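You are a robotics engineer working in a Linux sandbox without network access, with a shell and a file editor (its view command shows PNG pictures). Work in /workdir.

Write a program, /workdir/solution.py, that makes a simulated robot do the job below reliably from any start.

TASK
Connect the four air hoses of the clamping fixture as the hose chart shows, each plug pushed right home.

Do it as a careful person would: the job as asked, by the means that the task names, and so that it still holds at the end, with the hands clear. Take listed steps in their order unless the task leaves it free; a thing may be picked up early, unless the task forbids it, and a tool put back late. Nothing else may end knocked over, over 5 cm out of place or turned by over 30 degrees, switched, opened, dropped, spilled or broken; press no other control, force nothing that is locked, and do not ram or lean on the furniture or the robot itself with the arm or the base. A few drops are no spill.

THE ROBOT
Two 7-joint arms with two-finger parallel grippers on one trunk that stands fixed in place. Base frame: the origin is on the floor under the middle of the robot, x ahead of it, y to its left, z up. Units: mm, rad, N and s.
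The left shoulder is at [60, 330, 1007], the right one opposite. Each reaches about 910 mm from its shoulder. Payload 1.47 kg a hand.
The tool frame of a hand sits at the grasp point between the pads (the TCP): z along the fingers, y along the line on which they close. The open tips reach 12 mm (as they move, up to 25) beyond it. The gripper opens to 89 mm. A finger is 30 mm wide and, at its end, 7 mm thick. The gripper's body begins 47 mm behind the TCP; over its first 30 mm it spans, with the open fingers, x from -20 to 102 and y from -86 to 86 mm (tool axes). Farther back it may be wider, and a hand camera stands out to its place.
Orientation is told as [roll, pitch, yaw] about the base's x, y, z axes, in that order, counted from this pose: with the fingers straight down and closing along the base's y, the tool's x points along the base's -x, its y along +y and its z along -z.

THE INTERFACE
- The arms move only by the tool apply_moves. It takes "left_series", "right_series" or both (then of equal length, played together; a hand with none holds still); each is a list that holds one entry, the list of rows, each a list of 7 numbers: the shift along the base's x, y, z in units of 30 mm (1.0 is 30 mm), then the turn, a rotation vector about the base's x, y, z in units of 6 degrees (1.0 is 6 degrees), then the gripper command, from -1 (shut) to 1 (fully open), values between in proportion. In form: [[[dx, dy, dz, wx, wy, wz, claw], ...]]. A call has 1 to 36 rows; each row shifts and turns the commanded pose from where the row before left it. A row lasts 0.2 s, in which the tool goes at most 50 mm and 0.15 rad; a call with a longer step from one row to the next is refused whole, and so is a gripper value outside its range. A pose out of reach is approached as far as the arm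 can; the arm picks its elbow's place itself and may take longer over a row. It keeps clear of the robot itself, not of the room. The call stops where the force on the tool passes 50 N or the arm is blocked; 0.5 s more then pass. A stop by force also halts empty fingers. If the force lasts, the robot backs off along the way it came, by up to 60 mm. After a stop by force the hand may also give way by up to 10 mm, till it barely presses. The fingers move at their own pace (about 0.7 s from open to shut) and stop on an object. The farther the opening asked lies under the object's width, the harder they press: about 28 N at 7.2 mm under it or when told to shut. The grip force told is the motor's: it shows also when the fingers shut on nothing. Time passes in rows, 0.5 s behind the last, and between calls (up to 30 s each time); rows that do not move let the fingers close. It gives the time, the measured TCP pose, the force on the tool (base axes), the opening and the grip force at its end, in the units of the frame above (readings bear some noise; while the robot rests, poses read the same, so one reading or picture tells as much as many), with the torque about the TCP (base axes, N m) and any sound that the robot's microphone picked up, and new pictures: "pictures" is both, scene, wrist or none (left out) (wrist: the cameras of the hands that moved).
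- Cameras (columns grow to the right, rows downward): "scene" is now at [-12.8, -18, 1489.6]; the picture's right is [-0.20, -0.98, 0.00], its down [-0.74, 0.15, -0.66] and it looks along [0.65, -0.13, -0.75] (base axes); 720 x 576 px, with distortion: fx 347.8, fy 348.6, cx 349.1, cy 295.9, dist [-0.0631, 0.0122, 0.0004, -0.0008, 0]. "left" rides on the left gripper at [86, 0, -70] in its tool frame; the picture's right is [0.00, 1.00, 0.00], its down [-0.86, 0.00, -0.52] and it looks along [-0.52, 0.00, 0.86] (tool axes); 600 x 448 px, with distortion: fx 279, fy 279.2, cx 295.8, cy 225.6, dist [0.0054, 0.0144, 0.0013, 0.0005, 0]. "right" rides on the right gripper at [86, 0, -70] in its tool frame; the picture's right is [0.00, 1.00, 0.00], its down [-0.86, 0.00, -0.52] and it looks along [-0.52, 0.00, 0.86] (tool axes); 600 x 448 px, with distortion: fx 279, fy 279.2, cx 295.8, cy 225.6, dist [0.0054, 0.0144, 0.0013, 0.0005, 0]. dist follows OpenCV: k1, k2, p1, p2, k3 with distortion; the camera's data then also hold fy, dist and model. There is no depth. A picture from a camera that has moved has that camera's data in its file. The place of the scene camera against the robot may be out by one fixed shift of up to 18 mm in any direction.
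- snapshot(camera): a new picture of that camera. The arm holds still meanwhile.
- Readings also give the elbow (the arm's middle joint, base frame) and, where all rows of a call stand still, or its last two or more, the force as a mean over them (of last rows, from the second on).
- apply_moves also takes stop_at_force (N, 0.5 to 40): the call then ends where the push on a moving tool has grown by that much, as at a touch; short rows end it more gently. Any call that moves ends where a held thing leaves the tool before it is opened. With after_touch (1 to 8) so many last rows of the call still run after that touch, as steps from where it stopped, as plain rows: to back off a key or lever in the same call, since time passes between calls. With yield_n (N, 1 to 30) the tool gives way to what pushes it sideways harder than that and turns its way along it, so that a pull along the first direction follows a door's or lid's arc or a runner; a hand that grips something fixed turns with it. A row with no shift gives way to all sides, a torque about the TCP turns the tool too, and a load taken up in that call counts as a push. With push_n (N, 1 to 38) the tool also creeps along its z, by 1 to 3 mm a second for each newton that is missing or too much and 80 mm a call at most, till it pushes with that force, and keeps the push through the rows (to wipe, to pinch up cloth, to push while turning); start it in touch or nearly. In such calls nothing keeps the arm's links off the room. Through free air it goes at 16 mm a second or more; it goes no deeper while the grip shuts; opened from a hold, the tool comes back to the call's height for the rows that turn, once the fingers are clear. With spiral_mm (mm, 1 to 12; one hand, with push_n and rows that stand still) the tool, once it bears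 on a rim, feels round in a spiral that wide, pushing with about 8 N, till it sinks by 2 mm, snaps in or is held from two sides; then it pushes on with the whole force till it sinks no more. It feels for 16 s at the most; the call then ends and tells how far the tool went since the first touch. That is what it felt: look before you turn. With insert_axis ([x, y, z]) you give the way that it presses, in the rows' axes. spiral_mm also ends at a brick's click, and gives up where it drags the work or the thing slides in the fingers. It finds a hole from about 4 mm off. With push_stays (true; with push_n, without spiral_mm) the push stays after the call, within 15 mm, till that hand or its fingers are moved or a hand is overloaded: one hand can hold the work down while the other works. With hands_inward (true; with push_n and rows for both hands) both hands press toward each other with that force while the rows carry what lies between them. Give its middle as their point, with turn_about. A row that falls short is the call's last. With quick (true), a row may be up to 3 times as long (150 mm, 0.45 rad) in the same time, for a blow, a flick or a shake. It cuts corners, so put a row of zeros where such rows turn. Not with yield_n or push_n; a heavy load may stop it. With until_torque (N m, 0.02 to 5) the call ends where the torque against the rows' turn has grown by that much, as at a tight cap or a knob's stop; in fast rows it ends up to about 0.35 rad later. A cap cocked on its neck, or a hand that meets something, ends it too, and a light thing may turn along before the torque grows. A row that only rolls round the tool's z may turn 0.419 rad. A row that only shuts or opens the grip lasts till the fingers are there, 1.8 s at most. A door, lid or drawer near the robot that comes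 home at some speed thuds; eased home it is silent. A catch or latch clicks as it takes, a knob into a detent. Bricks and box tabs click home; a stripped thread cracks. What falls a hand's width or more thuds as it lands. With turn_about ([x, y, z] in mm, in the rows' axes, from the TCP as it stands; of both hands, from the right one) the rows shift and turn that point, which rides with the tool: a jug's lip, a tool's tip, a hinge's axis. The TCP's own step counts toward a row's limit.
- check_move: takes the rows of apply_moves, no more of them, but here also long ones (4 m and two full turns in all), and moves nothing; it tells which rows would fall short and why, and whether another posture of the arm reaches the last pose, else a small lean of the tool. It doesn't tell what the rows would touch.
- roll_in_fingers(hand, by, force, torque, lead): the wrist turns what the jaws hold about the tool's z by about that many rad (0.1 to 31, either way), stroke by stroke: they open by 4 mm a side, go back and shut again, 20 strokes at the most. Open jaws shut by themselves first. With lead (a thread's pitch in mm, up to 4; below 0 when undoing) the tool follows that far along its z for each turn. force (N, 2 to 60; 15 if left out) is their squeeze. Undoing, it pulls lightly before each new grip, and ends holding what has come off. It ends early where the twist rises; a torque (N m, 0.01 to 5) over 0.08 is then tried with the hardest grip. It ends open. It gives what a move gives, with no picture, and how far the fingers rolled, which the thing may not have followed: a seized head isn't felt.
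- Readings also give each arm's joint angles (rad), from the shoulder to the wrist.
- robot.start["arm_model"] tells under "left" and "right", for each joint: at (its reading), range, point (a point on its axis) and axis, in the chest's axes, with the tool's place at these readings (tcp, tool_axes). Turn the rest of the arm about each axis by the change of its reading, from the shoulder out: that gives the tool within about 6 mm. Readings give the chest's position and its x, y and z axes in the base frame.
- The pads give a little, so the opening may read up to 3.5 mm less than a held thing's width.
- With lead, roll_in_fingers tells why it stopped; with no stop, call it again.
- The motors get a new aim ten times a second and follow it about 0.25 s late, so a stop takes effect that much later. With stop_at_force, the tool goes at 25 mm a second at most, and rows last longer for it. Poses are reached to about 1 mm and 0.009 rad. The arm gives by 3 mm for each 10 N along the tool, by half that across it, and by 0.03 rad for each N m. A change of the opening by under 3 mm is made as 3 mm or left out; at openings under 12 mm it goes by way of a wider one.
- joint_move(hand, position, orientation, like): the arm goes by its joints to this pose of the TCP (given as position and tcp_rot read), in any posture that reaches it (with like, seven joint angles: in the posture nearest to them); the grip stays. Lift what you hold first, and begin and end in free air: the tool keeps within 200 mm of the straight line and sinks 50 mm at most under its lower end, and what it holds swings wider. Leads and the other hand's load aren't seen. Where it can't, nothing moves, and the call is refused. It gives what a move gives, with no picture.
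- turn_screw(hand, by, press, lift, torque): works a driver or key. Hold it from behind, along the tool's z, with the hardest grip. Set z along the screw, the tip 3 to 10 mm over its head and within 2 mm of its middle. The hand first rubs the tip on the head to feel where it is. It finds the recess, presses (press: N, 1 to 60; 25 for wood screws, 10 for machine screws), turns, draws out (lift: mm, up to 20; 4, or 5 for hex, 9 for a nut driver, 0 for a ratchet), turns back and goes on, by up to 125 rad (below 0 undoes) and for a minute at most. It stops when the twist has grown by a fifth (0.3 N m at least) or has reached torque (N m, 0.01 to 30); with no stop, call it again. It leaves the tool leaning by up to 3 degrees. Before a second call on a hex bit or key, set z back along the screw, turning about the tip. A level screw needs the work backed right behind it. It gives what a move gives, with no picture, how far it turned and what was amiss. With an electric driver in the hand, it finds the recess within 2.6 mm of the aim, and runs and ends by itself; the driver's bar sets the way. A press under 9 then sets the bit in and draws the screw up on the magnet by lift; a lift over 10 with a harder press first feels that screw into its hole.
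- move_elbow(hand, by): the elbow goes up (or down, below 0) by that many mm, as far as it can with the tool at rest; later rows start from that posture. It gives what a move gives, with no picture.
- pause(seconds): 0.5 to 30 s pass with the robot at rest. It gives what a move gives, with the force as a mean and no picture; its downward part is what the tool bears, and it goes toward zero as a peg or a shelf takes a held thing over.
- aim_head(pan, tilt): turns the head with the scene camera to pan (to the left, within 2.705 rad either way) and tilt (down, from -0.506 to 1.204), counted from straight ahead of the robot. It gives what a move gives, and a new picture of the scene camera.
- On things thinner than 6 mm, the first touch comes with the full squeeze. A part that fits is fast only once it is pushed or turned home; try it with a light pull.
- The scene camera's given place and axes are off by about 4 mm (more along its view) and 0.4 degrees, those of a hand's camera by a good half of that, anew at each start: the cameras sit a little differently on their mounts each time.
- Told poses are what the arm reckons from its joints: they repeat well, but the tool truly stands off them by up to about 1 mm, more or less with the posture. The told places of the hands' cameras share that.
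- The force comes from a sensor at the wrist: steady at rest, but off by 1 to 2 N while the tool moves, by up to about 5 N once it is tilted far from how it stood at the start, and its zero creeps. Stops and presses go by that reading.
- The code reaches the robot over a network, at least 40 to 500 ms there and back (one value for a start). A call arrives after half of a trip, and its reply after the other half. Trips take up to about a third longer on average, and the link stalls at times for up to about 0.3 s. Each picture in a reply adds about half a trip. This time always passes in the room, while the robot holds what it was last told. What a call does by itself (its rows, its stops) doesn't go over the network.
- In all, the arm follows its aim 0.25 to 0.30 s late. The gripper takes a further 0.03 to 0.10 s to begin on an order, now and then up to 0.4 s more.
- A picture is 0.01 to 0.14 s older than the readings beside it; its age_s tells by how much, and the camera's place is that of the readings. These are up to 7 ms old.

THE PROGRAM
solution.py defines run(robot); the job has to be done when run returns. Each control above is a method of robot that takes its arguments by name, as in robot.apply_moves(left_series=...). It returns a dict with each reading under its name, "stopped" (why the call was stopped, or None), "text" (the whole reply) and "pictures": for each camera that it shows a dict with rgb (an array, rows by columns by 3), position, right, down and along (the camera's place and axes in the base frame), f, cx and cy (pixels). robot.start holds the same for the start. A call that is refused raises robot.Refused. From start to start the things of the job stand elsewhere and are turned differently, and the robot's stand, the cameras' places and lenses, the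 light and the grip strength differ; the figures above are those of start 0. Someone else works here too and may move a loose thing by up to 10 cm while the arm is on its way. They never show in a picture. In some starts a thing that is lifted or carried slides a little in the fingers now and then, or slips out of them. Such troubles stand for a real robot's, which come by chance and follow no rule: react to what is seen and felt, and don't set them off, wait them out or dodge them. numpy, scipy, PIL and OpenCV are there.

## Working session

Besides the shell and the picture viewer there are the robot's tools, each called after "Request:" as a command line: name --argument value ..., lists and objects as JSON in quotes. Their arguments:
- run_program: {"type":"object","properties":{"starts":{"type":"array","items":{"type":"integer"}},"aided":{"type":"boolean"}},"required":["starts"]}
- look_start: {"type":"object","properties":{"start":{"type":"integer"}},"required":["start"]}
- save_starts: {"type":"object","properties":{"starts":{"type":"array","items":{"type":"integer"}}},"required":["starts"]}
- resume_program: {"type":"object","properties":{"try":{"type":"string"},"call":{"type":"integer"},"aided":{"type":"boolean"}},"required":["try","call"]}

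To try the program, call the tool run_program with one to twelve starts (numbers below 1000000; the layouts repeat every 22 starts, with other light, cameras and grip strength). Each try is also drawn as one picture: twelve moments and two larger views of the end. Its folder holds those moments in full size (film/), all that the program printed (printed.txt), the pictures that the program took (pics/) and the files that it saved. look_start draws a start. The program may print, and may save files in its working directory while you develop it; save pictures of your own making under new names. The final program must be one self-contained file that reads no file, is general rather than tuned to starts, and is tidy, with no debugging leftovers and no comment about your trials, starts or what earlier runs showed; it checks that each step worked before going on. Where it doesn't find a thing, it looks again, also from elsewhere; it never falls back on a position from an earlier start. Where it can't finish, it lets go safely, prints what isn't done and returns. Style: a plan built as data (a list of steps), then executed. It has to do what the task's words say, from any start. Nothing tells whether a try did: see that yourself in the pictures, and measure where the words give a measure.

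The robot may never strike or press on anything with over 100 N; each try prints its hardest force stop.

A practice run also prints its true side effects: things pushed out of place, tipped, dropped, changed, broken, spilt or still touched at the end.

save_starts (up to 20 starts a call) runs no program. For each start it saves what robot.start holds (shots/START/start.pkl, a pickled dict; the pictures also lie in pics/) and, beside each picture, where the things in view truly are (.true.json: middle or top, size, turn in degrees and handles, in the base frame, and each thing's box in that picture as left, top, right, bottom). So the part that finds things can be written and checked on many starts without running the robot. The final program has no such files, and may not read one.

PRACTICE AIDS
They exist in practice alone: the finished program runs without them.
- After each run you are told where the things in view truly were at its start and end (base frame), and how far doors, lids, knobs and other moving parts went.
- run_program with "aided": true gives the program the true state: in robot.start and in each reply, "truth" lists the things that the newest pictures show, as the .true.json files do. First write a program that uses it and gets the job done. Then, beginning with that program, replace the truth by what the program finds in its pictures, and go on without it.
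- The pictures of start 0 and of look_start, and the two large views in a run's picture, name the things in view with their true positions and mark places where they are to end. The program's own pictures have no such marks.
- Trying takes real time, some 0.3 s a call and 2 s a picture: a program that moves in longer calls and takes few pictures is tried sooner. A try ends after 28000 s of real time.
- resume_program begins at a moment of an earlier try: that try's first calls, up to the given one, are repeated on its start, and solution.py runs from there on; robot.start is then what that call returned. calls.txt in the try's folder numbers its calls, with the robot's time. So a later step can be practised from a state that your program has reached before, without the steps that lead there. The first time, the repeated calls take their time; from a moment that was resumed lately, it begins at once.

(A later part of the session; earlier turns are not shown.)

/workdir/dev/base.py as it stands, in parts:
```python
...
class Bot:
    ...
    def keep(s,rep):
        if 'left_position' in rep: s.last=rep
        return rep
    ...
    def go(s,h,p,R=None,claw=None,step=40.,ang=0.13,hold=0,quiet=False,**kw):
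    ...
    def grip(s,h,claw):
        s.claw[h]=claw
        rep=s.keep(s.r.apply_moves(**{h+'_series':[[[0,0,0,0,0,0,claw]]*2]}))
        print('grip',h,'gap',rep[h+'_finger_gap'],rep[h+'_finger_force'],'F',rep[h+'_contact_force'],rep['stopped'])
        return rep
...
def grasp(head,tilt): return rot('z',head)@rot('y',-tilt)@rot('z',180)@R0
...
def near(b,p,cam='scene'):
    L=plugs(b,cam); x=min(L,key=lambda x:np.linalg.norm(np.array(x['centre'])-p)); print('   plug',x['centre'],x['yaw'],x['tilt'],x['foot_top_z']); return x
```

```bash
cd /workdir; head -22 $(ls -d runs/*/ | tail -1)printed.txt | cut -c1-170
```

```text
go left [640.   45.  808.8] err [-0.7  0.5  0.2] rerr [ 0.   0.1 -0.3] F [0.0, 0.0, -0.3] M [0.01, 0.0, 0.0] gap 16.0 27.6 stop None t 22.0
   plug [660.0, 45.0, 787.0] 89.0 90 [779.0, 796.0]
   [641.   45.  808.8] [640.2, 45.4, 808.6] [0.0, -0.1, -0.1] [0.03, 0.0, 0.01] []
   [642.   45.  808.8] [641.0, 45.0, 808.6] [0.1, 0.1, -0.2] [0.0, 0.01, 0.0] []
   [643.   45.  808.7] [642.2, 45.0, 808.4] [0.0, -0.1, -0.3] [0.02, 0.01, 0.01] []
   [644.   45.  808.6] [642.6, 45.0, 808.2] [-1.5, 0.8, -0.2] [0.02, 0.03, 0.03] []
   plug [663.0, 45.0, 787.0] 90.0 90 [778.0, 796.0]
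   [645.   45.2 808.6] [643.1, 45.1, 808.3] [-2.9, 1.1, 0.0] [0.05, 0.06, 0.05] []
   [646.   45.5 808.5] [644.0, 45.2, 808.5] [-4.0, 0.6, 0.3] [0.05, 0.09, 0.04] []
   [647.   45.6 808.7] [644.1, 45.2, 808.4] [-5.1, 0.9, 1.0] [0.06, 0.12, 0.05] []
   [648.   45.9 809. ] [644.5, 45.2, 808.5] [-6.1, 1.1, 0.4] [0.07, 0.14, 0.07] []
   plug [665.0, 45.0, 787.0] 91.0 90 [778.0, 796.0]
   [649.   46.3 809.1] [644.5, 45.2, 808.3] [-6.3, 0.4, 0.2] [0.04, 0.14, 0.03] []
   [650.   46.4 809.2] [645.0, 45.2, 808.1] [-8.6, 1.1, 1.0] [0.05, 0.16, 0.05] []
   [651.   46.7 809.4] [647.5, 45.6, 807.7] [-4.4, -0.1, -1.3] [0.01, 0.18, -0.01] []
   [652.   46.8 809.1] [647.9, 45.6, 807.7] [-5.8, 0.3, 0.0] [0.02, 0.14, 0.01] []
   plug [668.0, 45.0, 787.0] 78.0 91 [777.0, 796.0]
   [653.   46.9 809.2] [648.4, 45.4, 808.0] [-7.6, 0.9, 0.0] [0.02, 0.17, 0.03] []
   [654.   47.1 809.2] [648.9, 45.4, 807.7] [-10.0, 1.8, 1.3] [0.03, 0.15, 0.06] []
   [655.   47.7 809.6] [648.9, 45.5, 807.8] [-10.1, 0.9, 0.6] [0.04, 0.2, 0.03] []
   [656.   47.9 809.8] [649.0, 45.5, 807.6] [-11.9, 1.4, 1.2] [0.06, 0.22, 0.06] []
   plug [669.0, 45.0, 787.0] 77.0 91 [777.0, 796.0]
```

```bash
cd /workdir
cat > dev/exp.py <<'EOF'
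def run(robot):
    b=Bot(robot); h='left'; T=20; b.claw[h]=-1
    q=np.array([637.,45+DY,808.6+DZ])
    b.go(h,q,grasp(0,T),step=10,quiet=True)
    r=b.keep(robot.apply_moves(left_series=[[[0,0,0,0,0,0,-1]]*NR],**KW))
    print([l for l in r['text'].split('\n') if not l.startswith(('right','chest','head','left_elbow','left joints','left_joint'))], r['stopped'], [k for k in r if not k.startswith(('left','right'))])
    near(b,q,h)
EOF
(cat dev/base.py; echo "DY,DZ,NR=0,0,30; KW=dict(push_n=36,insert_axis=[1,0,0],spiral_mm=4)"; cat dev/exp.py) > solution.py
```

```text
(no output)
```

Request:
resume_program --try "runs/007_start0" --call 11 --aided true

```text
start 0: the program ran to its end; ended at 27 s after 3 calls; force stops 0; side effects: airfx plug is still touched; picture: runs/009_start0/film.png
truly, at the start (base frame, mm): blue air hose middle [601.0, -53.0, 743.0]; blue hose plug middle [595.0, 167.0, 748.0], turned -178.0 degrees; blue hose plug middle [607.0, -273.0, 748.0], turned 1.0 degrees; yellow air hose middle [536.0, 71.0, 743.0]; yellow hose plug middle [538.0, 291.0, 748.0], turned -1.0 degrees; yellow hose plug middle [533.0, -149.0, 748.0], turned 180.0 degrees; blue air hose middle [492.0, -313.0, 743.0]; blue hose plug middle [497.0, -93.0, 748.0], turned 179.0 degrees; blue hose plug middle [488.0, -533.0, 748.0], turned -1.0 degrees; yellow air hose middle [553.0, -184.0, 743.0]; yellow hose plug middle [591.0, 32.0, 748.0], turned -10.0 degrees; yellow hose plug middle [515.0, -401.0, 748.0], turned 171.0 degrees
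truly, at the end (base frame, mm): blue air hose middle [572.0, -92.0, 756.0]; blue hose plug middle [675.0, 45.0, 787.0], turned 85.0 degrees; blue hose plug middle [613.0, -290.0, 748.0], turned 20.0 degrees; yellow air hose middle [536.0, 71.0, 744.0]; yellow hose plug middle [536.0, 291.0, 748.0], turned -1.0 degrees; yellow hose plug middle [531.0, -149.0, 748.0], turned 179.0 degrees; blue air hose middle [492.0, -313.0, 743.0]; blue hose plug middle [497.0, -93.0, 748.0], turned 179.0 degrees; blue hose plug middle [488.0, -533.0, 748.0], turned -1.0 degrees; yellow air hose middle [552.0, -184.0, 743.0]; yellow hose plug middle [591.0, 32.0, 748.0], turned -10.0 degrees; yellow hose plug middle [515.0, -401.0, 748.0], turned -10.0 degrees; hose chart middle [926.0, 11.0, 873.0], turned -94.0 degrees
   [637.   45.  808.6] [635.9, 45.3, 808.9] [-0.1, 0.0, -0.3] [0.02, -0.02, 0.0] []
['t: 27.0', 'left_position: [662.9, 44.2, 806.0]', 'left_tcp_rot: [-0.04, 0.162, -3.137]', 'left_contact_force: [-4.1, 1.9, 2.9]', 'left_mean force: [-13.36, 1.51, 1.15]', 'left_moment: [-0.03, 0.07, -0.01]', 'left_finger_gap: 16.0', 'left_finger_force: 27.9', 'the left tool went since the first touch: [18.9, -1.0, -1.2]', 'heard: snap', 'stopped in row 23 (left hand): it sank and bears again, or is held from two sides; the commanded pose is now the measured one'] stopped in row 23 (left hand): it sank and bears again, or is held from two sides; the commanded pose is now the measured one ['stopped', 'text', 't', 'the left tool went since the first touch', 'chest position', 'chest axes', 'head pan, tilt', 'heard', 'stopped in row 23 (left hand)', 'truth', 'pictures']
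   plug [675.0, 45.0, 787.0] 85.0 91 [778.0, 796.0]
```

```bash
cd /workdir; (cat dev/base.py; echo "DY,DZ,NR=-2,-2.5,30; KW=dict(push_n=36,insert_axis=[1,0,0],spiral_mm=4)"; cat dev/exp.py) > solution.py
```

```text
(no output)
```

Request:
resume_program --try "runs/007_start0" --call 11 --aided true

```text
start 0: the program ran to its end; ended at 32 s after 3 calls; force stops 0; side effects: airfx plug is still touched; picture: runs/010_start0/film.png
truly, at the start (base frame, mm): blue air hose middle [601.0, -53.0, 743.0]; blue hose plug middle [595.0, 167.0, 748.0], turned -178.0 degrees; blue hose plug middle [607.0, -273.0, 748.0], turned 1.0 degrees; yellow air hose middle [536.0, 71.0, 743.0]; yellow hose plug middle [538.0, 291.0, 748.0], turned -1.0 degrees; yellow hose plug middle [533.0, -149.0, 748.0], turned 180.0 degrees; blue air hose middle [492.0, -313.0, 743.0]; blue hose plug middle [497.0, -93.0, 748.0], turned 179.0 degrees; blue hose plug middle [488.0, -533.0, 748.0], turned -1.0 degrees; yellow air hose middle [553.0, -184.0, 743.0]; yellow hose plug middle [591.0, 32.0, 748.0], turned -10.0 degrees; yellow hose plug middle [515.0, -401.0, 748.0], turned 171.0 degrees
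truly, at the end (base frame, mm): blue air hose middle [573.0, -92.0, 756.0]; blue hose plug middle [675.0, 45.0, 787.0], turned 93.0 degrees; blue hose plug middle [613.0, -290.0, 748.0], turned 20.0 degrees; yellow air hose middle [536.0, 71.0, 744.0]; yellow hose plug middle [536.0, 291.0, 748.0], turned -1.0 degrees; yellow hose plug middle [531.0, -149.0, 748.0], turned 179.0 degrees; blue air hose middle [492.0, -313.0, 743.0]; blue hose plug middle [497.0, -93.0, 748.0], turned 179.0 degrees; blue hose plug middle [488.0, -533.0, 748.0], turned -1.0 degrees; yellow air hose middle [552.0, -184.0, 743.0]; yellow hose plug middle [591.0, 32.0, 748.0], turned -10.0 degrees; yellow hose plug middle [515.0, -401.0, 748.0], turned -10.0 degrees; hose chart middle [926.0, 11.0, 873.0], turned -94.0 degrees
   [637.   43.  806.1] [635.8, 42.8, 806.0] [0.1, 0.2, -0.2] [0.0, 0.01, -0.01] []
['t: 31.9', 'left_position: [661.7, 44.3, 808.9]', 'left_tcp_rot: [-0.042, 0.161, 3.14]', 'left_contact_force: [-3.5, 1.4, 1.1]', 'left_mean force: [-11.49, 1.12, 0.66]', 'left_moment: [0.03, 0.04, 0.03]', 'left_finger_gap: 15.6', 'left_finger_force: 27.9', 'the left tool went since the first touch: [21.2, 2.1, 4.5]', 'heard: snap', 'stopped in row 30 (left hand): it sank and bears again, or is held from two sides; the commanded pose is now the measured one'] stopped in row 30 (left hand): it sank and bears again, or is held from two sides; the commanded pose is now the measured one ['stopped', 'text', 't', 'the left tool went since the first touch', 'chest position', 'chest axes', 'head pan, tilt', 'heard', 'stopped in row 30 (left hand)', 'truth', 'pictures']
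   plug [675.0, 45.0, 787.0] 93.0 89 [777.0, 797.0]
```

```bash
cd /workdir
cat > dev/exp.py <<'EOF'
def show(r):
    print([l for l in r['text'].split('\n') if not l.startswith(('right','chest','head','left_elbow','left joints','left_joint','left_finger_force'))])
def run(robot):
    b=Bot(robot); h='left'; T=20; b.claw[h]=-1
    q=np.array([637.,45+DY,808.6+DZ])
    b.go(h,q,grasp(0,T),step=10,quiet=True)
    for NR,KW in SEQ:
        r=b.keep(robot.apply_moves(left_series=[[[0,0,0,0,0,0,-1]]*NR],**KW)); show(r)
        near(b,q,h)
EOF
(cat dev/base.py; echo "DY,DZ=-1.5,-1.5; SEQ=[(30,dict(push_n=10,insert_axis=[1,0,0],spiral_mm=4)),(10,dict(push_n=20,insert_axis=[1,0,0])),(10,dict(push_n=36,insert_axis=[1,0,0]))]"; cat dev/exp.py; cat <<'EOF'
    r=robot.check_move(left_series=[[[-3,0,2,0,0,0,1],[0,-20,0,0,0,0,1],[0,20,0,0,0,30,1]]]); print(r)
EOF
) > solution.py
```

```text
(no output)
```

Request:
resume_program --try "runs/007_start0" --call 11 --aided true

```text
start 0: the program ran to its end; ended at 31 s after 8 calls; force stops 0; side effects: airfx plug is still touched; picture: runs/011_start0/film.png
truly, at the start (base frame, mm): blue air hose middle [601.0, -53.0, 743.0]; blue hose plug middle [595.0, 167.0, 748.0], turned -178.0 degrees; blue hose plug middle [607.0, -273.0, 748.0], turned 1.0 degrees; yellow air hose middle [536.0, 71.0, 743.0]; yellow hose plug middle [538.0, 291.0, 748.0], turned -1.0 degrees; yellow hose plug middle [533.0, -149.0, 748.0], turned 180.0 degrees; blue air hose middle [492.0, -313.0, 743.0]; blue hose plug middle [497.0, -93.0, 748.0], turned 179.0 degrees; blue hose plug middle [488.0, -533.0, 748.0], turned -1.0 degrees; yellow air hose middle [553.0, -184.0, 743.0]; yellow hose plug middle [591.0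, 32.0, 748.0], turned -10.0 degrees; yellow hose plug middle [515.0, -401.0, 748.0], turned 171.0 degrees
truly, at the end (base frame, mm): blue air hose middle [569.0, -92.0, 755.0]; blue hose plug middle [669.0, 45.0, 786.0], turned 59.0 degrees; blue hose plug middle [613.0, -290.0, 748.0], turned 20.0 degrees; yellow air hose middle [536.0, 71.0, 744.0]; yellow hose plug middle [536.0, 291.0, 748.0], turned -1.0 degrees; yellow hose plug middle [531.0, -149.0, 748.0], turned 179.0 degrees; blue air hose middle [492.0, -313.0, 743.0]; blue hose plug middle [497.0, -93.0, 748.0], turned 179.0 degrees; blue hose plug middle [488.0, -533.0, 748.0], turned -1.0 degrees; yellow air hose middle [552.0, -184.0, 743.0]; yellow hose plug middle [591.0, 32.0, 748.0], turned -10.0 degrees; yellow hose plug middle [515.0, -401.0, 748.0], turned -10.0 degrees; hose chart middle [926.0, 11.0, 873.0], turned -94.0 degrees
 [0.18, 0.49, 0.25]', 'left_finger_gap: 16.0']
   plug [669.0, 45.0, 786.0] 59.0 95 [775.0, 796.0]
{'stopped': None, 'text': 'left hand would fall short: row 2, 3 (row 2: the arm is stretched; short by 326.0 mm and 0.0 rad; another posture of the arm reaches the last pose)', 'left hand would fall short': 'row 2, 3 (row 2: the arm is stretched; short by 326.0 mm and 0.0 rad; another posture of the arm reaches the last pose)', 'truth': [{'name': 'blue air hose', 'centre': [569.0, -92.0, 755.0], 'corners': [[606.0, -271.0, 748.0], [606.0, -271.0, 748.0], [649.0, 45.0, 784.0], [578.0, 25.0, 765.0]], 'top_z': 784.0}, {'name': 'blue hose plug', 'centre': [669.0, 45.0, 786.0], 'size': [16.0, 16.0, 44.0], 'yaw': 59.0, 'tilt': 95, 'foot_top_z': [775.0, 796.0]}, {'name': 'blue hose plug', 'centre': [613.0, -290.0, 748.0], 'size': [16.0, 16.0, 44.0], 'yaw': 20.0, 'tilt': 90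, 'foot_top_z': [740.0, 756.0]}, {'name': 'yellow air hose', 'centre': [536.0, 71.0, 744.0], 'corners': [[531.0, -129.0, 748.0], [531.0, -129.0, 748.0], [536.0, 271.0, 748.0], [536.0, 271.0, 748.0]], 'top_z': 748.0}, {'name': 'yellow hose plug', 'centre': [536.0, 291.0, 748.0], 'size': [16.0, 16.0, 44.0], 'yaw': -1.0, 'tilt': 90, 'foot_top_z': [738.0, 758.0]}, {'name': 'yellow hose plug', 'centre': [531.0, -149.0, 748.0], 'size': [16.0, 16.0, 44.0], 'yaw': 179.0, 'tilt': 90, 'foot_top_z': [738.0, 758.0]}, {'name': 'blue air hose', 'centre': [492.0, -313.0, 743.0], 'corners': [[489.0, -513.0, 748.0], [489.0, -513.0, 748.0], [497.0, -113.0, 748.0], [497.0, -113.0, 748.0]], 'top_z': 748.0}, {'name': 'blue hose plug', 'centre': [497.0, -93.0, 748.0], 'size': [16.0, 16.0, 44.0], 'yaw': 179.0, 'tilt': 90, 'foot_top_z': [740.0, 756.0]}, {'name': 'blue hose plug', 'centre': [488.0, -533.0, 748.0], 'size': [16.0, 16.0, 44.0], 'yaw': -1.0, 'tilt': 90, 'foot_top_z': [740.0, 756.0]}, {'name': 'yellow air hose', 'centre': [552.0, -184.0, 743.0], 'corners': [[519.0, -381.0, 748.0], [519.0, -381.0, 748.0], [588.0, 13.0, 748.0], [588.0, 13.0, 748.0]], 'top_z': 748.0}, {'name': 'yellow hose plug', 'centre': [591.0, 32.0, 748.0], 'size': [16.0, 16.0, 44.0], 'yaw': -10.0, 'tilt': 90, 'foot_top_z': [740.0, 756.0]}, {'name': 'yellow hose plug', 'centre': [515.0, -401.0, 748.0], 'size': [16.0, 16.0, 44.0], 'yaw': -10.0, 'tilt': 90, 'foot_top_z': [740.0, 756.0]}, {'name': 'hose chart', 'centre': [926.0, 11.0, 873.0], 'size': [420.0, 193.0, 265.0], 'yaw': -94.0, 'tilt': 0, 'foot_top_z': [740.0, 1005.0]}], 'pictures': {}}
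```

```bash
cd /workdir; (cat dev/base.py; echo "DY,DZ=-1.5,-1.5; SEQ=[(30,dict(push_n=36,insert_axis=[1,0,0],spiral_mm=4,turn_about=[42,0,-21]))]"; cat dev/exp.py) > solution.py
```

```text
(no output)
```

Request:
resume_program --try "runs/007_start0" --call 11 --aided true

```text
start 0: the program ran to its end; ended at 26 s after 3 calls; force stops 0; side effects: airfx plug is still touched; picture: runs/012_start0/film.png
truly, at the start (base frame, mm): blue air hose middle [601.0, -53.0, 743.0]; blue hose plug middle [595.0, 167.0, 748.0], turned -178.0 degrees; blue hose plug middle [607.0, -273.0, 748.0], turned 1.0 degrees; yellow air hose middle [536.0, 71.0, 743.0]; yellow hose plug middle [538.0, 291.0, 748.0], turned -1.0 degrees; yellow hose plug middle [533.0, -149.0, 748.0], turned 180.0 degrees; blue air hose middle [492.0, -313.0, 743.0]; blue hose plug middle [497.0, -93.0, 748.0], turned 179.0 degrees; blue hose plug middle [488.0, -533.0, 748.0], turned -1.0 degrees; yellow air hose middle [553.0, -184.0, 743.0]; yellow hose plug middle [591.0, 32.0, 748.0], turned -10.0 degrees; yellow hose plug middle [515.0, -401.0, 748.0], turned 171.0 degrees
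truly, at the end (base frame, mm): blue air hose middle [570.0, -91.0, 755.0]; blue hose plug middle [670.0, 45.0, 786.0], turned 68.0 degrees; blue hose plug middle [613.0, -290.0, 748.0], turned 20.0 degrees; yellow air hose middle [536.0, 71.0, 744.0]; yellow hose plug middle [536.0, 291.0, 748.0], turned -1.0 degrees; yellow hose plug middle [531.0, -149.0, 748.0], turned 179.0 degrees; blue air hose middle [492.0, -313.0, 743.0]; blue hose plug middle [497.0, -93.0, 748.0], turned 179.0 degrees; blue hose plug middle [488.0, -533.0, 748.0], turned -1.0 degrees; yellow air hose middle [552.0, -184.0, 743.0]; yellow hose plug middle [591.0, 32.0, 748.0], turned -10.0 degrees; yellow hose plug middle [515.0, -401.0, 748.0], turned -10.0 degrees; hose chart middle [926.0, 11.0, 873.0], turned -94.0 degrees
   [637.   43.5 807.1] [635.7, 43.5, 807.0] [0.0, 0.1, -0.3] [0.0, 0.0, 0.0] []
['t: 26.0', 'left_position: [654.4, 45.7, 805.4]', 'left_tcp_rot: [0.002, 0.286, 3.127]', 'left_contact_force: [-0.7, 0.2, 0.6]', 'left_mean force: [-14.36, 2.47, 1.84]', 'left_moment: [0.01, 0.1, -0.01]', 'left_finger_gap: 15.6', 'the left tool went since the first touch: [12.6, 1.5, -1.1]', 'stopped in row 18 (left hand): it sank and bears again, or is held from two sides; the commanded pose is now the measured one']
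   plug [670.0, 45.0, 786.0] 68.0 94 [775.0, 797.0]
```

```bash
cd /workdir; head -7 runs/011_start0/printed.txt | cut -c1-520
```

```text
   [637.   43.5 807.1] [635.7, 43.5, 807.0] [0.0, 0.1, -0.3] [0.0, 0.0, 0.0] []
['t: 25.7', 'left_position: [648.8, 44.9, 806.0]', 'left_tcp_rot: [-0.019, 0.318, 3.14]', 'left_contact_force: [1.0, -0.3, -1.0]', 'left_mean force: [-5.82, 1.3, 0.28]', 'left_moment: [-0.01, 0.02, 0.01]', 'left_finger_gap: 16.0', 'the left tool went since the first touch: [6.8, 0.5, -0.5]', 'stopped in row 16 (left hand): it sank and bears again, or is held from two sides; the commanded pose is now the measured one']
   plug [669.0, 45.0, 786.0] 59.0 94 [775.0, 796.0]
['t: 28.4', 'left_position: [650.8, 44.5, 804.9]', 'left_tcp_rot: [-0.028, 0.297, 3.14]', 'left_contact_force: [-19.4, 5.1, 6.6]', 'left_mean force: [-17.79, 4.78, 6.28]', 'left_moment: [0.16, 0.32, 0.18]', 'left_finger_gap: 16.0']
   plug [669.0, 45.0, 785.0] 57.0 95 [775.0, 796.0]
['t: 31.1', 'left_position: [654.9, 44.4, 802.7]', 'left_tcp_rot: [-0.035, 0.279, 3.136]', 'left_contact_force: [-35.7, 8.8, 9.4]', 'left_mean force: [-33.44, 8.45, 9.41]', 'left_moment: [0.18, 0.49, 0.25]', 'left_finger_gap: 16.0']
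   plug [669.0, 45.0, 786.0] 59.0 95 [775.0, 796.0]
```

```bash
cd /workdir
cat > dev/exp.py <<'EOF'
def press(b,h,q,T,limit,xmax):
    F=np.zeros(3)
    for k in range(30):
        q=q+[2,0.6*F[1],0.6*F[2]]
        r=b.go(h,q,grasp(0,T),step=1.5,hold=2,quiet=True); F=np.array(r['left_mean force'])
        if 'heard' in r or -F[0]>limit or r['left_position'][0]>xmax: break
    near(b,q,h)
    return q
def run(robot):
    b=Bot(robot); h='left'; T=20; b.claw[h]=-1
    q=np.array([639.,45+DY,808.6+DZ])
    b.go(h,q,grasp(0,T),step=10,quiet=True)
    q=press(b,h,q,T,16,660)
    q=np.array(b.last['left_position']); b.go(h,q,grasp(0,T),quiet=True)
    b.grip(h,-0.45); near(b,q,h)
    q=q+[-29,0,0]; b.go(h,q,grasp(0,T),quiet=True,step=8); near(b,q,h)
    b.grip(h,-0.83); near(b,q,h)
    q=press(b,h,q+[2,0,0],T,42,640)
EOF
(cat dev/base.py; echo "DY,DZ=-1.5,-1.5"; cat dev/exp.py) > solution.py
```

```text
(no output)
```

Request:
resume_program --try "runs/007_start0" --call 11 --aided true

```text
start 0: the program ran to its end; ended at 56 s after 30 calls; force stops 0; side effects: none; picture: runs/013_start0/film.png
truly, at the start (base frame, mm): blue air hose middle [601.0, -53.0, 743.0]; blue hose plug middle [595.0, 167.0, 748.0], turned -178.0 degrees; blue hose plug middle [607.0, -273.0, 748.0], turned 1.0 degrees; yellow air hose middle [536.0, 71.0, 743.0]; yellow hose plug middle [538.0, 291.0, 748.0], turned -1.0 degrees; yellow hose plug middle [533.0, -149.0, 748.0], turned 180.0 degrees; blue air hose middle [492.0, -313.0, 743.0]; blue hose plug middle [497.0, -93.0, 748.0], turned 179.0 degrees; blue hose plug middle [488.0, -533.0, 748.0], turned -1.0 degrees; yellow air hose middle [553.0, -184.0, 743.0]; yellow hose plug middle [591.0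, 32.0, 748.0], turned -10.0 degrees; yellow hose plug middle [515.0, -401.0, 748.0], turned 171.0 degrees
truly, at the end (base frame, mm): blue air hose middle [570.0, -88.0, 745.0]; blue hose plug middle [613.0, 122.0, 748.0], turned 155.0 degrees; blue hose plug middle [616.0, -292.0, 748.0], turned 27.0 degrees; yellow air hose middle [536.0, 71.0, 743.0]; yellow hose plug middle [538.0, 291.0, 748.0], turned -1.0 degrees; yellow hose plug middle [533.0, -150.0, 748.0], turned 179.0 degrees; blue air hose middle [492.0, -313.0, 743.0]; blue hose plug middle [497.0, -93.0, 748.0], turned 179.0 degrees; blue hose plug middle [488.0, -533.0, 748.0], turned -1.0 degrees; yellow air hose middle [552.0, -184.0, 743.0]; yellow hose plug middle [591.0, 32.0, 748.0], turned -10.0 degrees; yellow hose plug middle [515.0, -401.0, 748.0], turned 170.0 degrees; hose chart middle [926.0, 11.0, 873.0], turned -94.0 degrees
   [639.   43.5 807.1] [638.0, 43.6, 807.2] [0.0, 0.1, -0.3] [0.01, 0.0, 0.0] []
   [641.   43.5 807.1] [640.3, 42.9, 807.2] [0.1, -0.1, -0.2] [0.03, 0.01, 0.01] []
   [643.   43.4 807. ] [640.4, 43.1, 807.1] [-2.6, -0.5, 0.1] [0.02, 0.05, -0.02] []
   [645.   43.1 807.1] [640.5, 43.0, 806.4] [-6.6, 0.9, 1.4] [0.02, 0.11, 0.03] []
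   [647.   43.6 808. ] [640.6, 43.1, 805.8] [-9.0, 0.9, 0.8] [0.01, 0.21, 0.03] []
   [649.   44.2 808.5] [640.7, 43.1, 805.6] [-13.2, 1.4, 1.7] [0.03, 0.26, 0.05] []
   [651.   45.1 809.5] [640.9, 43.2, 805.3] [-16.8, 1.6, 1.5] [0.03, 0.33, 0.05] []
   plug [661.0, 43.0, 784.0] 68.0 92 [775.0, 794.0]
   [640.9  43.2 805.3] [639.9, 43.3, 805.4] [0.0, -0.1, -0.3] [0.04, 0.01, 0.01] []
grip left gap 24.4 0.1 F [-0.1, -0.2, 0.1] None
   plug [591.0, 32.0, 748.0] -10.0 90 [740.0, 756.0]
   [611.9  43.2 805.3] [611.2, 43.5, 805.7] [0.2, 0.0, 0.1] [0.02, 0.04, 0.0] []
   plug [591.0, 32.0, 748.0] -10.0 90 [740.0, 756.0]
grip left gap 7.2 0.1 F [0.2, 0.0, 0.1] None
   plug [591.0, 32.0, 748.0] -10.0 90 [740.0, 756.0]
   [615.9  43.2 805.3] [614.7, 42.8, 805.5] [0.0, -0.1, 0.1] [0.02, 0.01, 0.0] []
   [617.9  43.2 805.3] [617.1, 43.5, 805.6] [0.0, 0.0, 0.0] [0.01, 0.01, -0.01] []
   [619.9  43.2 805.3] [619.0, 42.8, 805.4] [0.0, -0.2, 0.1] [0.04, 0.02, 0.0] []
   [621.9  43.1 805.3] [621.3, 43.4, 805.9] [0.0, 0.1, 0.0] [-0.01, 0.0, -0.01] []
   [623.9  43.1 805.3] [622.4, 43.2, 805.8] [0.1, -0.2, 0.0] [0.03, 0.02, 0.0] []
   [625.9  43.  805.4] [624.9, 43.5, 805.0] [0.0, -0.2, 0.1] [0.04, 0.02, 0.0] []
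   [627.9  42.9 805.4] [627.0, 43.3, 805.1] [0.0, -0.1, 0.0] [0.02, 0.02, 0.0] []
   [629.9  42.9 805.4] [629.1, 42.9, 805.2] [0.0, 0.0, 0.0] [0.01, 0.01, -0.01] []
   [631.9  42.8 805.4] [631.3, 43.6, 805.5] [0.0, -0.2, 0.0] [0.03, 0.01, 0.0] []
   [633.9  42.7 805.4] [632.6, 43.3, 805.4] [-0.1, -0.1, 0.1] [0.02, 0.01, 0.0] []
   [635.9  42.6 805.5] [634.6, 42.8, 805.6] [0.1, -0.1, 0.0] [0.03, 0.02, 0.0] []
   [637.9  42.5 805.5] [637.0, 43.5, 805.7] [0.1, -0.1, 0.0] [0.02, 0.03, 0.0] []
   [639.9  42.5 805.4] [639.1, 43.0, 805.9] [0.0, 0.0, 0.0] [0.01, 0.01, 0.0] []
   [641.9  42.5 805.4] [641.2, 42.7, 805.3] [0.0, -0.2, 0.1] [0.04, 0.02, 0.0] []
   plug [591.0, 32.0, 748.0] -10.0 90 [740.0, 756.0]
```

```bash
cd /workdir; head -20 $(ls -d runs/*/ | tail -1)printed.txt | cut -c1-170
```

```text
   [639.   43.5 807.1] [638.0, 43.6, 807.2] [0.0, 0.1, -0.3] [0.01, 0.0, 0.0] []
   [641.   43.5 807.1] [640.3, 42.9, 807.2] [0.1, -0.1, -0.2] [0.03, 0.01, 0.01] []
   [643.   43.4 807. ] [640.4, 43.1, 807.1] [-2.6, -0.5, 0.1] [0.02, 0.05, -0.02] []
   [645.   43.1 807.1] [640.5, 43.0, 806.4] [-6.6, 0.9, 1.4] [0.02, 0.11, 0.03] []
   [647.   43.6 808. ] [640.6, 43.1, 805.8] [-9.0, 0.9, 0.8] [0.01, 0.21, 0.03] []
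   [649.   44.2 808.5] [640.7, 43.1, 805.6] [-13.2, 1.4, 1.7] [0.03, 0.26, 0.05] []
   [651.   45.1 809.5] [640.9, 43.2, 805.3] [-16.8, 1.6, 1.5] [0.03, 0.33, 0.05] []
   plug [661.0, 43.0, 784.0] 68.0 92 [775.0, 794.0]
   [640.9  43.2 805.3] [639.9, 43.3, 805.4] [0.0, -0.1, -0.3] [0.04, 0.01, 0.01] []
grip left gap 24.4 0.1 F [-0.1, -0.2, 0.1] None
   plug [591.0, 32.0, 748.0] -10.0 90 [740.0, 756.0]
   [611.9  43.2 805.3] [611.2, 43.5, 805.7] [0.2, 0.0, 0.1] [0.02, 0.04, 0.0] []
   plug [591.0, 32.0, 748.0] -10.0 90 [740.0, 756.0]
grip left gap 7.2 0.1 F [0.2, 0.0, 0.1] None
   plug [591.0, 32.0, 748.0] -10.0 90 [740.0, 756.0]
   [615.9  43.2 805.3] [614.7, 42.8, 805.5] [0.0, -0.1, 0.1] [0.02, 0.01, 0.0] []
   [617.9  43.2 805.3] [617.1, 43.5, 805.6] [0.0, 0.0, 0.0] [0.01, 0.01, -0.01] []
   [619.9  43.2 805.3] [619.0, 42.8, 805.4] [0.0, -0.2, 0.1] [0.04, 0.02, 0.0] []
   [621.9  43.1 805.3] [621.3, 43.4, 805.9] [0.0, 0.1, 0.0] [-0.01, 0.0, -0.01] []
   [623.9  43.1 805.3] [622.4, 43.2, 805.8] [0.1, -0.2, 0.0] [0.03, 0.02, 0.0] []
```

```bash
cd /workdir; sed -n 12,14p runs/011_start0/calls.txt; python3 - <<'EOF'
s=open('dev/exp.py').read()
s=s.replace("q=np.array([639.,45+DY,808.6+DZ])","q=np.array(robot.start['left_position'])").replace("q=press(b,h,q,T,16,660)","q=press(b,h,q,T,LIM,660)\n    if LIM>30: return")
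open('dev/exp.py','w').write(s)
EOF
(cat dev/base.py; echo "LIM=38"; cat dev/exp.py) > solution.py
```

```text
12 22.0 s apply_moves
13 25.7 s apply_moves
14 25.8 s snapshot
```

Request:
resume_program --try "runs/011_start0" --call 13 --aided true

```text
start 0: the program ran to its end; ended at 43 s after 14 calls; force stops 0; side effects: airfx plug is still touched; picture: runs/014_start0/film.png
truly, at the start (base frame, mm): blue air hose middle [601.0, -53.0, 743.0]; blue hose plug middle [595.0, 167.0, 748.0], turned -178.0 degrees; blue hose plug middle [607.0, -273.0, 748.0], turned 1.0 degrees; yellow air hose middle [536.0, 71.0, 743.0]; yellow hose plug middle [538.0, 291.0, 748.0], turned -1.0 degrees; yellow hose plug middle [533.0, -149.0, 748.0], turned 180.0 degrees; blue air hose middle [492.0, -313.0, 743.0]; blue hose plug middle [497.0, -93.0, 748.0], turned 179.0 degrees; blue hose plug middle [488.0, -533.0, 748.0], turned -1.0 degrees; yellow air hose middle [553.0, -184.0, 743.0]; yellow hose plug middle [591.0, 32.0, 748.0], turned -10.0 degrees; yellow hose plug middle [515.0, -401.0, 748.0], turned 171.0 degrees
truly, at the end (base frame, mm): blue air hose middle [573.0, -91.0, 755.0]; blue hose plug middle [675.0, 45.0, 787.0], turned 81.0 degrees; blue hose plug middle [613.0, -290.0, 748.0], turned 21.0 degrees; yellow air hose middle [536.0, 71.0, 744.0]; yellow hose plug middle [536.0, 291.0, 748.0], turned -1.0 degrees; yellow hose plug middle [531.0, -149.0, 748.0], turned 179.0 degrees; blue air hose middle [492.0, -313.0, 743.0]; blue hose plug middle [497.0, -93.0, 748.0], turned 179.0 degrees; blue hose plug middle [488.0, -533.0, 748.0], turned -1.0 degrees; yellow air hose middle [552.0, -184.0, 743.0];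 yellow hose plug middle [591.0, 32.0, 748.0], turned -10.0 degrees; yellow hose plug middle [515.0, -401.0, 748.0], turned -10.0 degrees; hose chart middle [926.0, 11.0, 873.0], turned -94.0 degrees
   [649.1  45.1 806.2] [648.1, 45.6, 805.6] [0.5, 0.0, -2.2] [-0.01, 0.09, 0.02] []
   [651.1  45.1 806.2] [648.2, 45.5, 805.7] [-5.3, 2.1, 0.8] [0.05, 0.1, 0.08] []
   [653.1  46.4 806.7] [648.3, 45.6, 805.8] [-8.5, 1.3, 0.8] [0.03, 0.16, 0.06] []
   [655.1  47.2 807.2] [648.5, 45.6, 805.9] [-12.5, 1.9, 2.3] [0.03, 0.21, 0.07] []
   [657.1  48.4 808.6] [649.0, 45.6, 806.0] [-12.8, 0.9, 0.1] [0.03, 0.28, 0.03] []
   [659.1  48.9 808.6] [649.7, 45.7, 806.2] [-17.2, 1.6, 1.3] [0.05, 0.32, 0.06] []
   [661.1  49.9 809.4] [649.8, 45.8, 806.3] [-20.0, 1.7, 2.2] [0.05, 0.37, 0.07] []
   [663.1  50.9 810.7] [650.2, 45.8, 806.4] [-23.2, 1.9, 2.3] [0.06, 0.44, 0.07] []
   [665.1  52.  812.1] [650.6, 46.0, 806.5] [-23.0, -0.1, 0.0] [0.01, 0.5, 0.01] []
   [667.1  51.9 812.1] [650.9, 46.0, 806.6] [-27.6, 1.5, 2.1] [0.04, 0.57, 0.04] []
   [669.1  52.8 813.4] [651.2, 46.1, 806.4] [-29.2, 1.1, 1.5] [0.01, 0.63, 0.04] []
   [671.1  53.4 814.2] [652.0, 45.9, 806.4] [-30.6, 0.7, 0.8] [-0.03, 0.68, 0.05] []
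   [673.1  53.8 814.6] [658.7, 45.8, 807.5] [-22.2, -1.8, -1.4] [-0.06, 0.62, 0.0] ['heard: snap']
   plug [675.0, 45.0, 787.0] 81.0 92 [776.0, 797.0]
```

```bash
cd /workdir; (cat dev/base.py; echo "LIM=18"; cat dev/exp.py) > solution.py
```

```text
(no output)
```

Request:
resume_program --try "runs/011_start0" --call 13 --aided true

```text
start 0: the program ran to its end; ended at 56 s after 27 calls; force stops 0; side effects: airfx plug is still touched; picture: runs/015_start0/film.png
truly, at the start (base frame, mm): blue air hose middle [601.0, -53.0, 743.0]; blue hose plug middle [595.0, 167.0, 748.0], turned -178.0 degrees; blue hose plug middle [607.0, -273.0, 748.0], turned 1.0 degrees; yellow air hose middle [536.0, 71.0, 743.0]; yellow hose plug middle [538.0, 291.0, 748.0], turned -1.0 degrees; yellow hose plug middle [533.0, -149.0, 748.0], turned 180.0 degrees; blue air hose middle [492.0, -313.0, 743.0]; blue hose plug middle [497.0, -93.0, 748.0], turned 179.0 degrees; blue hose plug middle [488.0, -533.0, 748.0], turned -1.0 degrees; yellow air hose middle [553.0, -184.0, 743.0]; yellow hose plug middle [591.0, 32.0, 748.0], turned -10.0 degrees; yellow hose plug middle [515.0, -401.0, 748.0], turned 171.0 degrees
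truly, at the end (base frame, mm): blue air hose middle [571.0, -91.0, 755.0]; blue hose plug middle [671.0, 45.0, 786.0], turned 63.0 degrees; blue hose plug middle [613.0, -290.0, 748.0], turned 20.0 degrees; yellow air hose middle [536.0, 71.0, 744.0]; yellow hose plug middle [536.0, 291.0, 748.0], turned -1.0 degrees; yellow hose plug middle [531.0, -149.0, 748.0], turned 179.0 degrees; blue air hose middle [492.0, -313.0, 743.0]; blue hose plug middle [497.0, -93.0, 748.0], turned 179.0 degrees; blue hose plug middle [488.0, -533.0, 748.0], turned -1.0 degrees; yellow air hose middle [552.0, -184.0, 743.0]; yellow hose plug middle [591.0, 32.0, 748.0], turned -10.0 degrees; yellow hose plug middle [515.0, -401.0, 748.0], turned -10.0 degrees; hose chart middle [926.0, 11.0, 873.0], turned -94.0 degrees
   [649.1  45.1 806.2] [648.1, 45.6, 805.6] [0.5, 0.0, -2.2] [-0.01, 0.09, 0.02] []
   [651.1  45.1 806.2] [648.2, 45.5, 805.7] [-5.3, 2.1, 0.8] [0.05, 0.1, 0.08] []
   [653.1  46.4 806.7] [648.3, 45.6, 805.8] [-8.5, 1.3, 0.8] [0.03, 0.16, 0.06] []
   [655.1  47.2 807.2] [648.5, 45.6, 805.9] [-12.5, 1.9, 2.3] [0.03, 0.21, 0.07] []
   [657.1  48.4 808.6] [649.0, 45.6, 806.0] [-12.8, 0.9, 0.1] [0.03, 0.28, 0.03] []
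   [659.1  48.9 808.6] [649.7, 45.7, 806.2] [-17.2, 1.6, 1.3] [0.05, 0.32, 0.06] []
   [661.1  49.9 809.4] [649.8, 45.8, 806.3] [-20.0, 1.7, 2.2] [0.05, 0.37, 0.07] []
   plug [670.0, 45.0, 786.0] 59.0 94 [775.0, 796.0]
   [649.8  45.8 806.3] [649.4, 45.8, 806.1] [-0.9, 0.0, -1.3] [-0.01, 0.16, -0.06] []
grip left gap 24.4 0.0 F [0.1, -0.1, 0.0] None
   plug [670.0, 45.0, 786.0] 60.0 94 [775.0, 796.0]
   [620.8  45.8 806.3] [620.6, 45.3, 806.2] [0.3, 0.2, 0.2] [-0.02, 0.05, -0.02] []
   plug [670.0, 45.0, 786.0] 60.0 94 [775.0, 796.0]
grip left gap 7.2 0.1 F [0.1, -0.1, -0.1] None
   plug [670.0, 45.0, 786.0] 60.0 94 [775.0, 796.0]
   [624.8  45.8 806.3] [624.3, 45.9, 806.2] [0.1, -0.1, 0.1] [0.03, 0.02, 0.0] []
   [626.8  45.7 806.3] [626.5, 45.4, 806.6] [0.0, 0.0, 0.1] [0.01, 0.01, 0.0] []
   [628.8  45.7 806.4] [627.6, 45.6, 806.8] [-2.5, 0.3, 0.6] [0.04, 0.04, 0.01] []
   [630.8  45.7 806.7] [627.9, 45.4, 806.7] [-6.7, 0.7, 2.2] [0.05, 0.09, 0.03] []
   [632.8  46.2 808. ] [628.1, 45.3, 806.7] [-10.6, 1.2, 2.5] [0.04, 0.14, 0.05] []
   [634.8  46.9 809.4] [628.3, 45.7, 807.2] [-10.7, 0.3, 0.4] [0.04, 0.19, 0.03] []
   [636.8  47.1 809.8] [628.5, 45.6, 807.3] [-15.8, 2.1, 2.1] [0.05, 0.24, 0.08] []
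   [638.8  48.3 811.1] [628.8, 45.7, 807.5] [-16.7, 0.9, 1.3] [0.05, 0.3, 0.06] []
   [640.8  48.8 811.8] [629.0, 45.4, 807.6] [-21.2, 2.0, 3.1] [0.07, 0.35, 0.09] []
   [642.8  50.1 813.7] [630.4, 45.9, 808.4] [-20.8, 0.8, 1.5] [0.0, 0.36, 0.01] []
   [644.8  50.6 814.5] [647.9, 53.9, 817.2] [2.0, 1.3, 6.2] [0.01, 0.04, 0.03] []
   plug [671.0, 45.0, 786.0] 63.0 93 [776.0, 796.0]
```

```bash
cd /workdir; sed -n 22,27p runs/015_start0/calls.txt; python3 - <<'EOF'
s=open('dev/exp.py').read()
s=s[:s.index('def run')]+'''
def run(robot):
    b=Bot(robot); h='left'; T=12; b.claw[h]=-0.45
    q=np.array(robot.start['left_position'])+[-28,0,-11]
    b.go(h,q,grasp(0,T),quiet=True,step=8); near(b,q,h)
    b.grip(h,-0.86); near(b,q,h)
    q=press(b,h,q+[2,0,0],T,44,640)
'''
open('dev/exp.py','w').write(s)
EOF
cat dev/base.py dev/exp.py > solution.py
```

```text
22 35.8 s apply_moves
23 37.0 s apply_moves
24 37.0 s snapshot
25 38.5 s apply_moves
26 38.7 s snapshot
27 39.9 s apply_moves
```

Request:
resume_program --try "runs/015_start0" --call 23 --aided true

```text
start 0: the program crashed; ended at 72 s after 26 calls; force stops 0; side effects: airfx plug is still touched; airfx blue hose0 is still touched; picture: runs/016_start0/film.png
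truly, at the start (base frame, mm): blue air hose middle [601.0, -53.0, 743.0]; blue hose plug middle [595.0, 167.0, 748.0], turned -178.0 degrees; blue hose plug middle [607.0, -273.0, 748.0], turned 1.0 degrees; yellow air hose middle [536.0, 71.0, 743.0]; yellow hose plug middle [538.0, 291.0, 748.0], turned -1.0 degrees; yellow hose plug middle [533.0, -149.0, 748.0], turned 180.0 degrees; blue air hose middle [492.0, -313.0, 743.0]; blue hose plug middle [497.0, -93.0, 748.0], turned 179.0 degrees; blue hose plug middle [488.0, -533.0, 748.0], turned -1.0 degrees; yellow air hose middle [553.0, -184.0, 743.0]; yellow hose plug middle [591.0, 32.0, 748.0], turned -10.0 degrees; yellow hose plug middle [515.0, -401.0, 748.0], turned 171.0 degrees
truly, at the end (base frame, mm): blue air hose middle [572.0, -91.0, 754.0]; blue hose plug middle [671.0, 45.0, 786.0], turned 69.0 degrees; blue hose plug middle [613.0, -290.0, 748.0], turned 22.0 degrees; yellow air hose middle [536.0, 71.0, 744.0]; yellow hose plug middle [536.0, 291.0, 748.0], turned -1.0 degrees; yellow hose plug middle [531.0, -149.0, 748.0], turned 179.0 degrees; blue air hose middle [492.0, -313.0, 743.0]; blue hose plug middle [497.0, -93.0, 748.0], turned 179.0 degrees; blue hose plug middle [488.0, -533.0, 748.0], turned -1.0 degrees; yellow air hose middle [552.0, -184.0, 743.0]; yellow hose plug middle [591.0, 32.0, 748.0], turned -10.0 degrees; yellow hose plug middle [515.0, -401.0, 748.0], turned -10.0 degrees; hose chart middle [926.0, 11.0, 873.0], turned -94.0 degrees
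-0.01, 0.0] []
   [629.5  45.7 795.2] [629.2, 45.8, 795.5] [-0.1, -0.1, -0.1] [0.02, 0.03, 0.0] []
   [631.5  45.6 795.1] [629.7, 45.2, 794.7] [-4.5, 0.6, 1.0] [0.02, 0.06, 0.01] []
   [633.5  46.  795.7] [629.8, 45.1, 794.7] [-6.6, 1.1, 1.1] [0.03, 0.07, 0.02] []
   [635.5  46.7 796.4] [630.0, 45.1, 794.7] [-10.4, 1.5, 1.2] [0.03, 0.13, 0.03] []
   [637.5  47.6 797.1] [630.1, 45.0, 794.8] [-14.8, 2.0, 2.6] [0.04, 0.15, 0.04] []
   [639.5  48.8 798.7] [630.2, 45.1, 794.9] [-14.6, -0.4, 0.1] [0.02, 0.21, 0.01] []
   [641.5  48.5 798.7] [630.4, 45.2, 794.8] [-18.8, 1.1, 1.8] [0.03, 0.24, 0.03] []
   [643.5  49.2 799.8] [630.6, 45.1, 794.9] [-22.7, 1.5, 2.0] [0.05, 0.29, 0.05] []
   [645.5  50.1 801.1] [630.7, 45.1, 795.0] [-26.1, 0.8, 1.9] [0.04, 0.36, 0.03] []
   [647.5  50.6 802.2] [630.8, 45.0, 795.1] [-29.7, 1.9, 2.3] [0.06, 0.4, 0.06] []
   [649.5  51.7 803.6] [630.9, 45.1, 795.2] [-30.8, 0.4, 1.4] [0.02, 0.42, 0.03] []
   [651.5  51.9 804.4] [630.9, 45.1, 795.2] [-34.1, 0.6, 1.7] [0.03, 0.47, 0.03] []
   [653.5  52.2 805.4] [630.8, 45.0, 795.3] [-38.3, 1.9, 2.4] [0.07, 0.5, 0.09] []
   [655.5  53.4 806.8] [630.9, 45.0, 795.4] [-39.7, 0.5, 2.9] [0.07, 0.53, 0.07] []
   [657.5  53.7 808.6] [631.1, 45.1, 795.5] [-39.8, -0.4, 2.5] [0.02, 0.51, 0.04] []
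   [659.5  53.3 810. ] [631.2, 45.2, 795.6] [-39.8, -0.6, 2.4] [0.01, 0.51, 0.04] []
   [661.5  52.9 811.5] [631.3, 45.2, 795.6] [-41.2, -0.1, 4.0] [0.03, 0.51, 0.05] []
   [663.5  52.6 813.8] [631.5, 45.3, 795.6] [-41.4, -0.4, 4.1] [0.04, 0.49, 0.06] []
   [665.5  52.4 816.3] [631.8, 45.3, 795.7] [-3.2, 0.7, 1.9] [0.04, 0.03, 0.04] ['stops so far: 1', 'stopped in row 5 (left hand): the arm was blocked; the commanded pose is now the measured one']
   [667.5  51.7 817.9] [632.0, 45.7, 795.5] [-3.7, 0.5, 0.6] [0.03, 0.08, 0.04] ['stops so far: 1', 'stopped in row 4 (left hand): the held thing left the tool; the commanded pose is now the measured one']
Traceback (most recent call last):
  File "solution.py", line 67, in run
    q=press(b,h,q+[2,0,0],T,44,640)
  File "solution.py", line 57, in press
    r=b.go(h,q,grasp(0,T),step=1.5,hold=2,quiet=True); F=np.array(r['left_mean force'])
                                                                  ~^^^^^^^^^^^^^^^^^^^
KeyError: 'left_mean force'
```

```bash
cd /workdir
python3 - <<'EOF'
s=open('/workdir/dev/exp.py').read()
s='''
def press(b,h,q,T,limit,xmax):
    F=np.zeros(3); fz=0
    for k in range(30):
        q=q+[2,0.6*F[1],0.5*fz]
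        r=b.go(h,q,grasp(0,T),step=1.5,hold=2,quiet=True); F=np.array(r.get('left_mean force',r['left_contact_force']))
        d=(np.array([688,45.3,787.2])-r['left_position'])/1000
        Mc=np.array(r['left_moment'])-np.cross(d,F); fz=Mc[1]/d[0]; print('      Mc',Mc.round(2))
        if 'heard' in r or -F[0]>limit or r['left_position'][0]>xmax or r['stopped']: break
    near(b,q,h)
    return q
'''+s[s.index('def run'):]
open('/workdir/dev/exp.py','w').write(s)
EOF
cat dev/base.py dev/exp.py > solution.py
```

```text
(no output)
```

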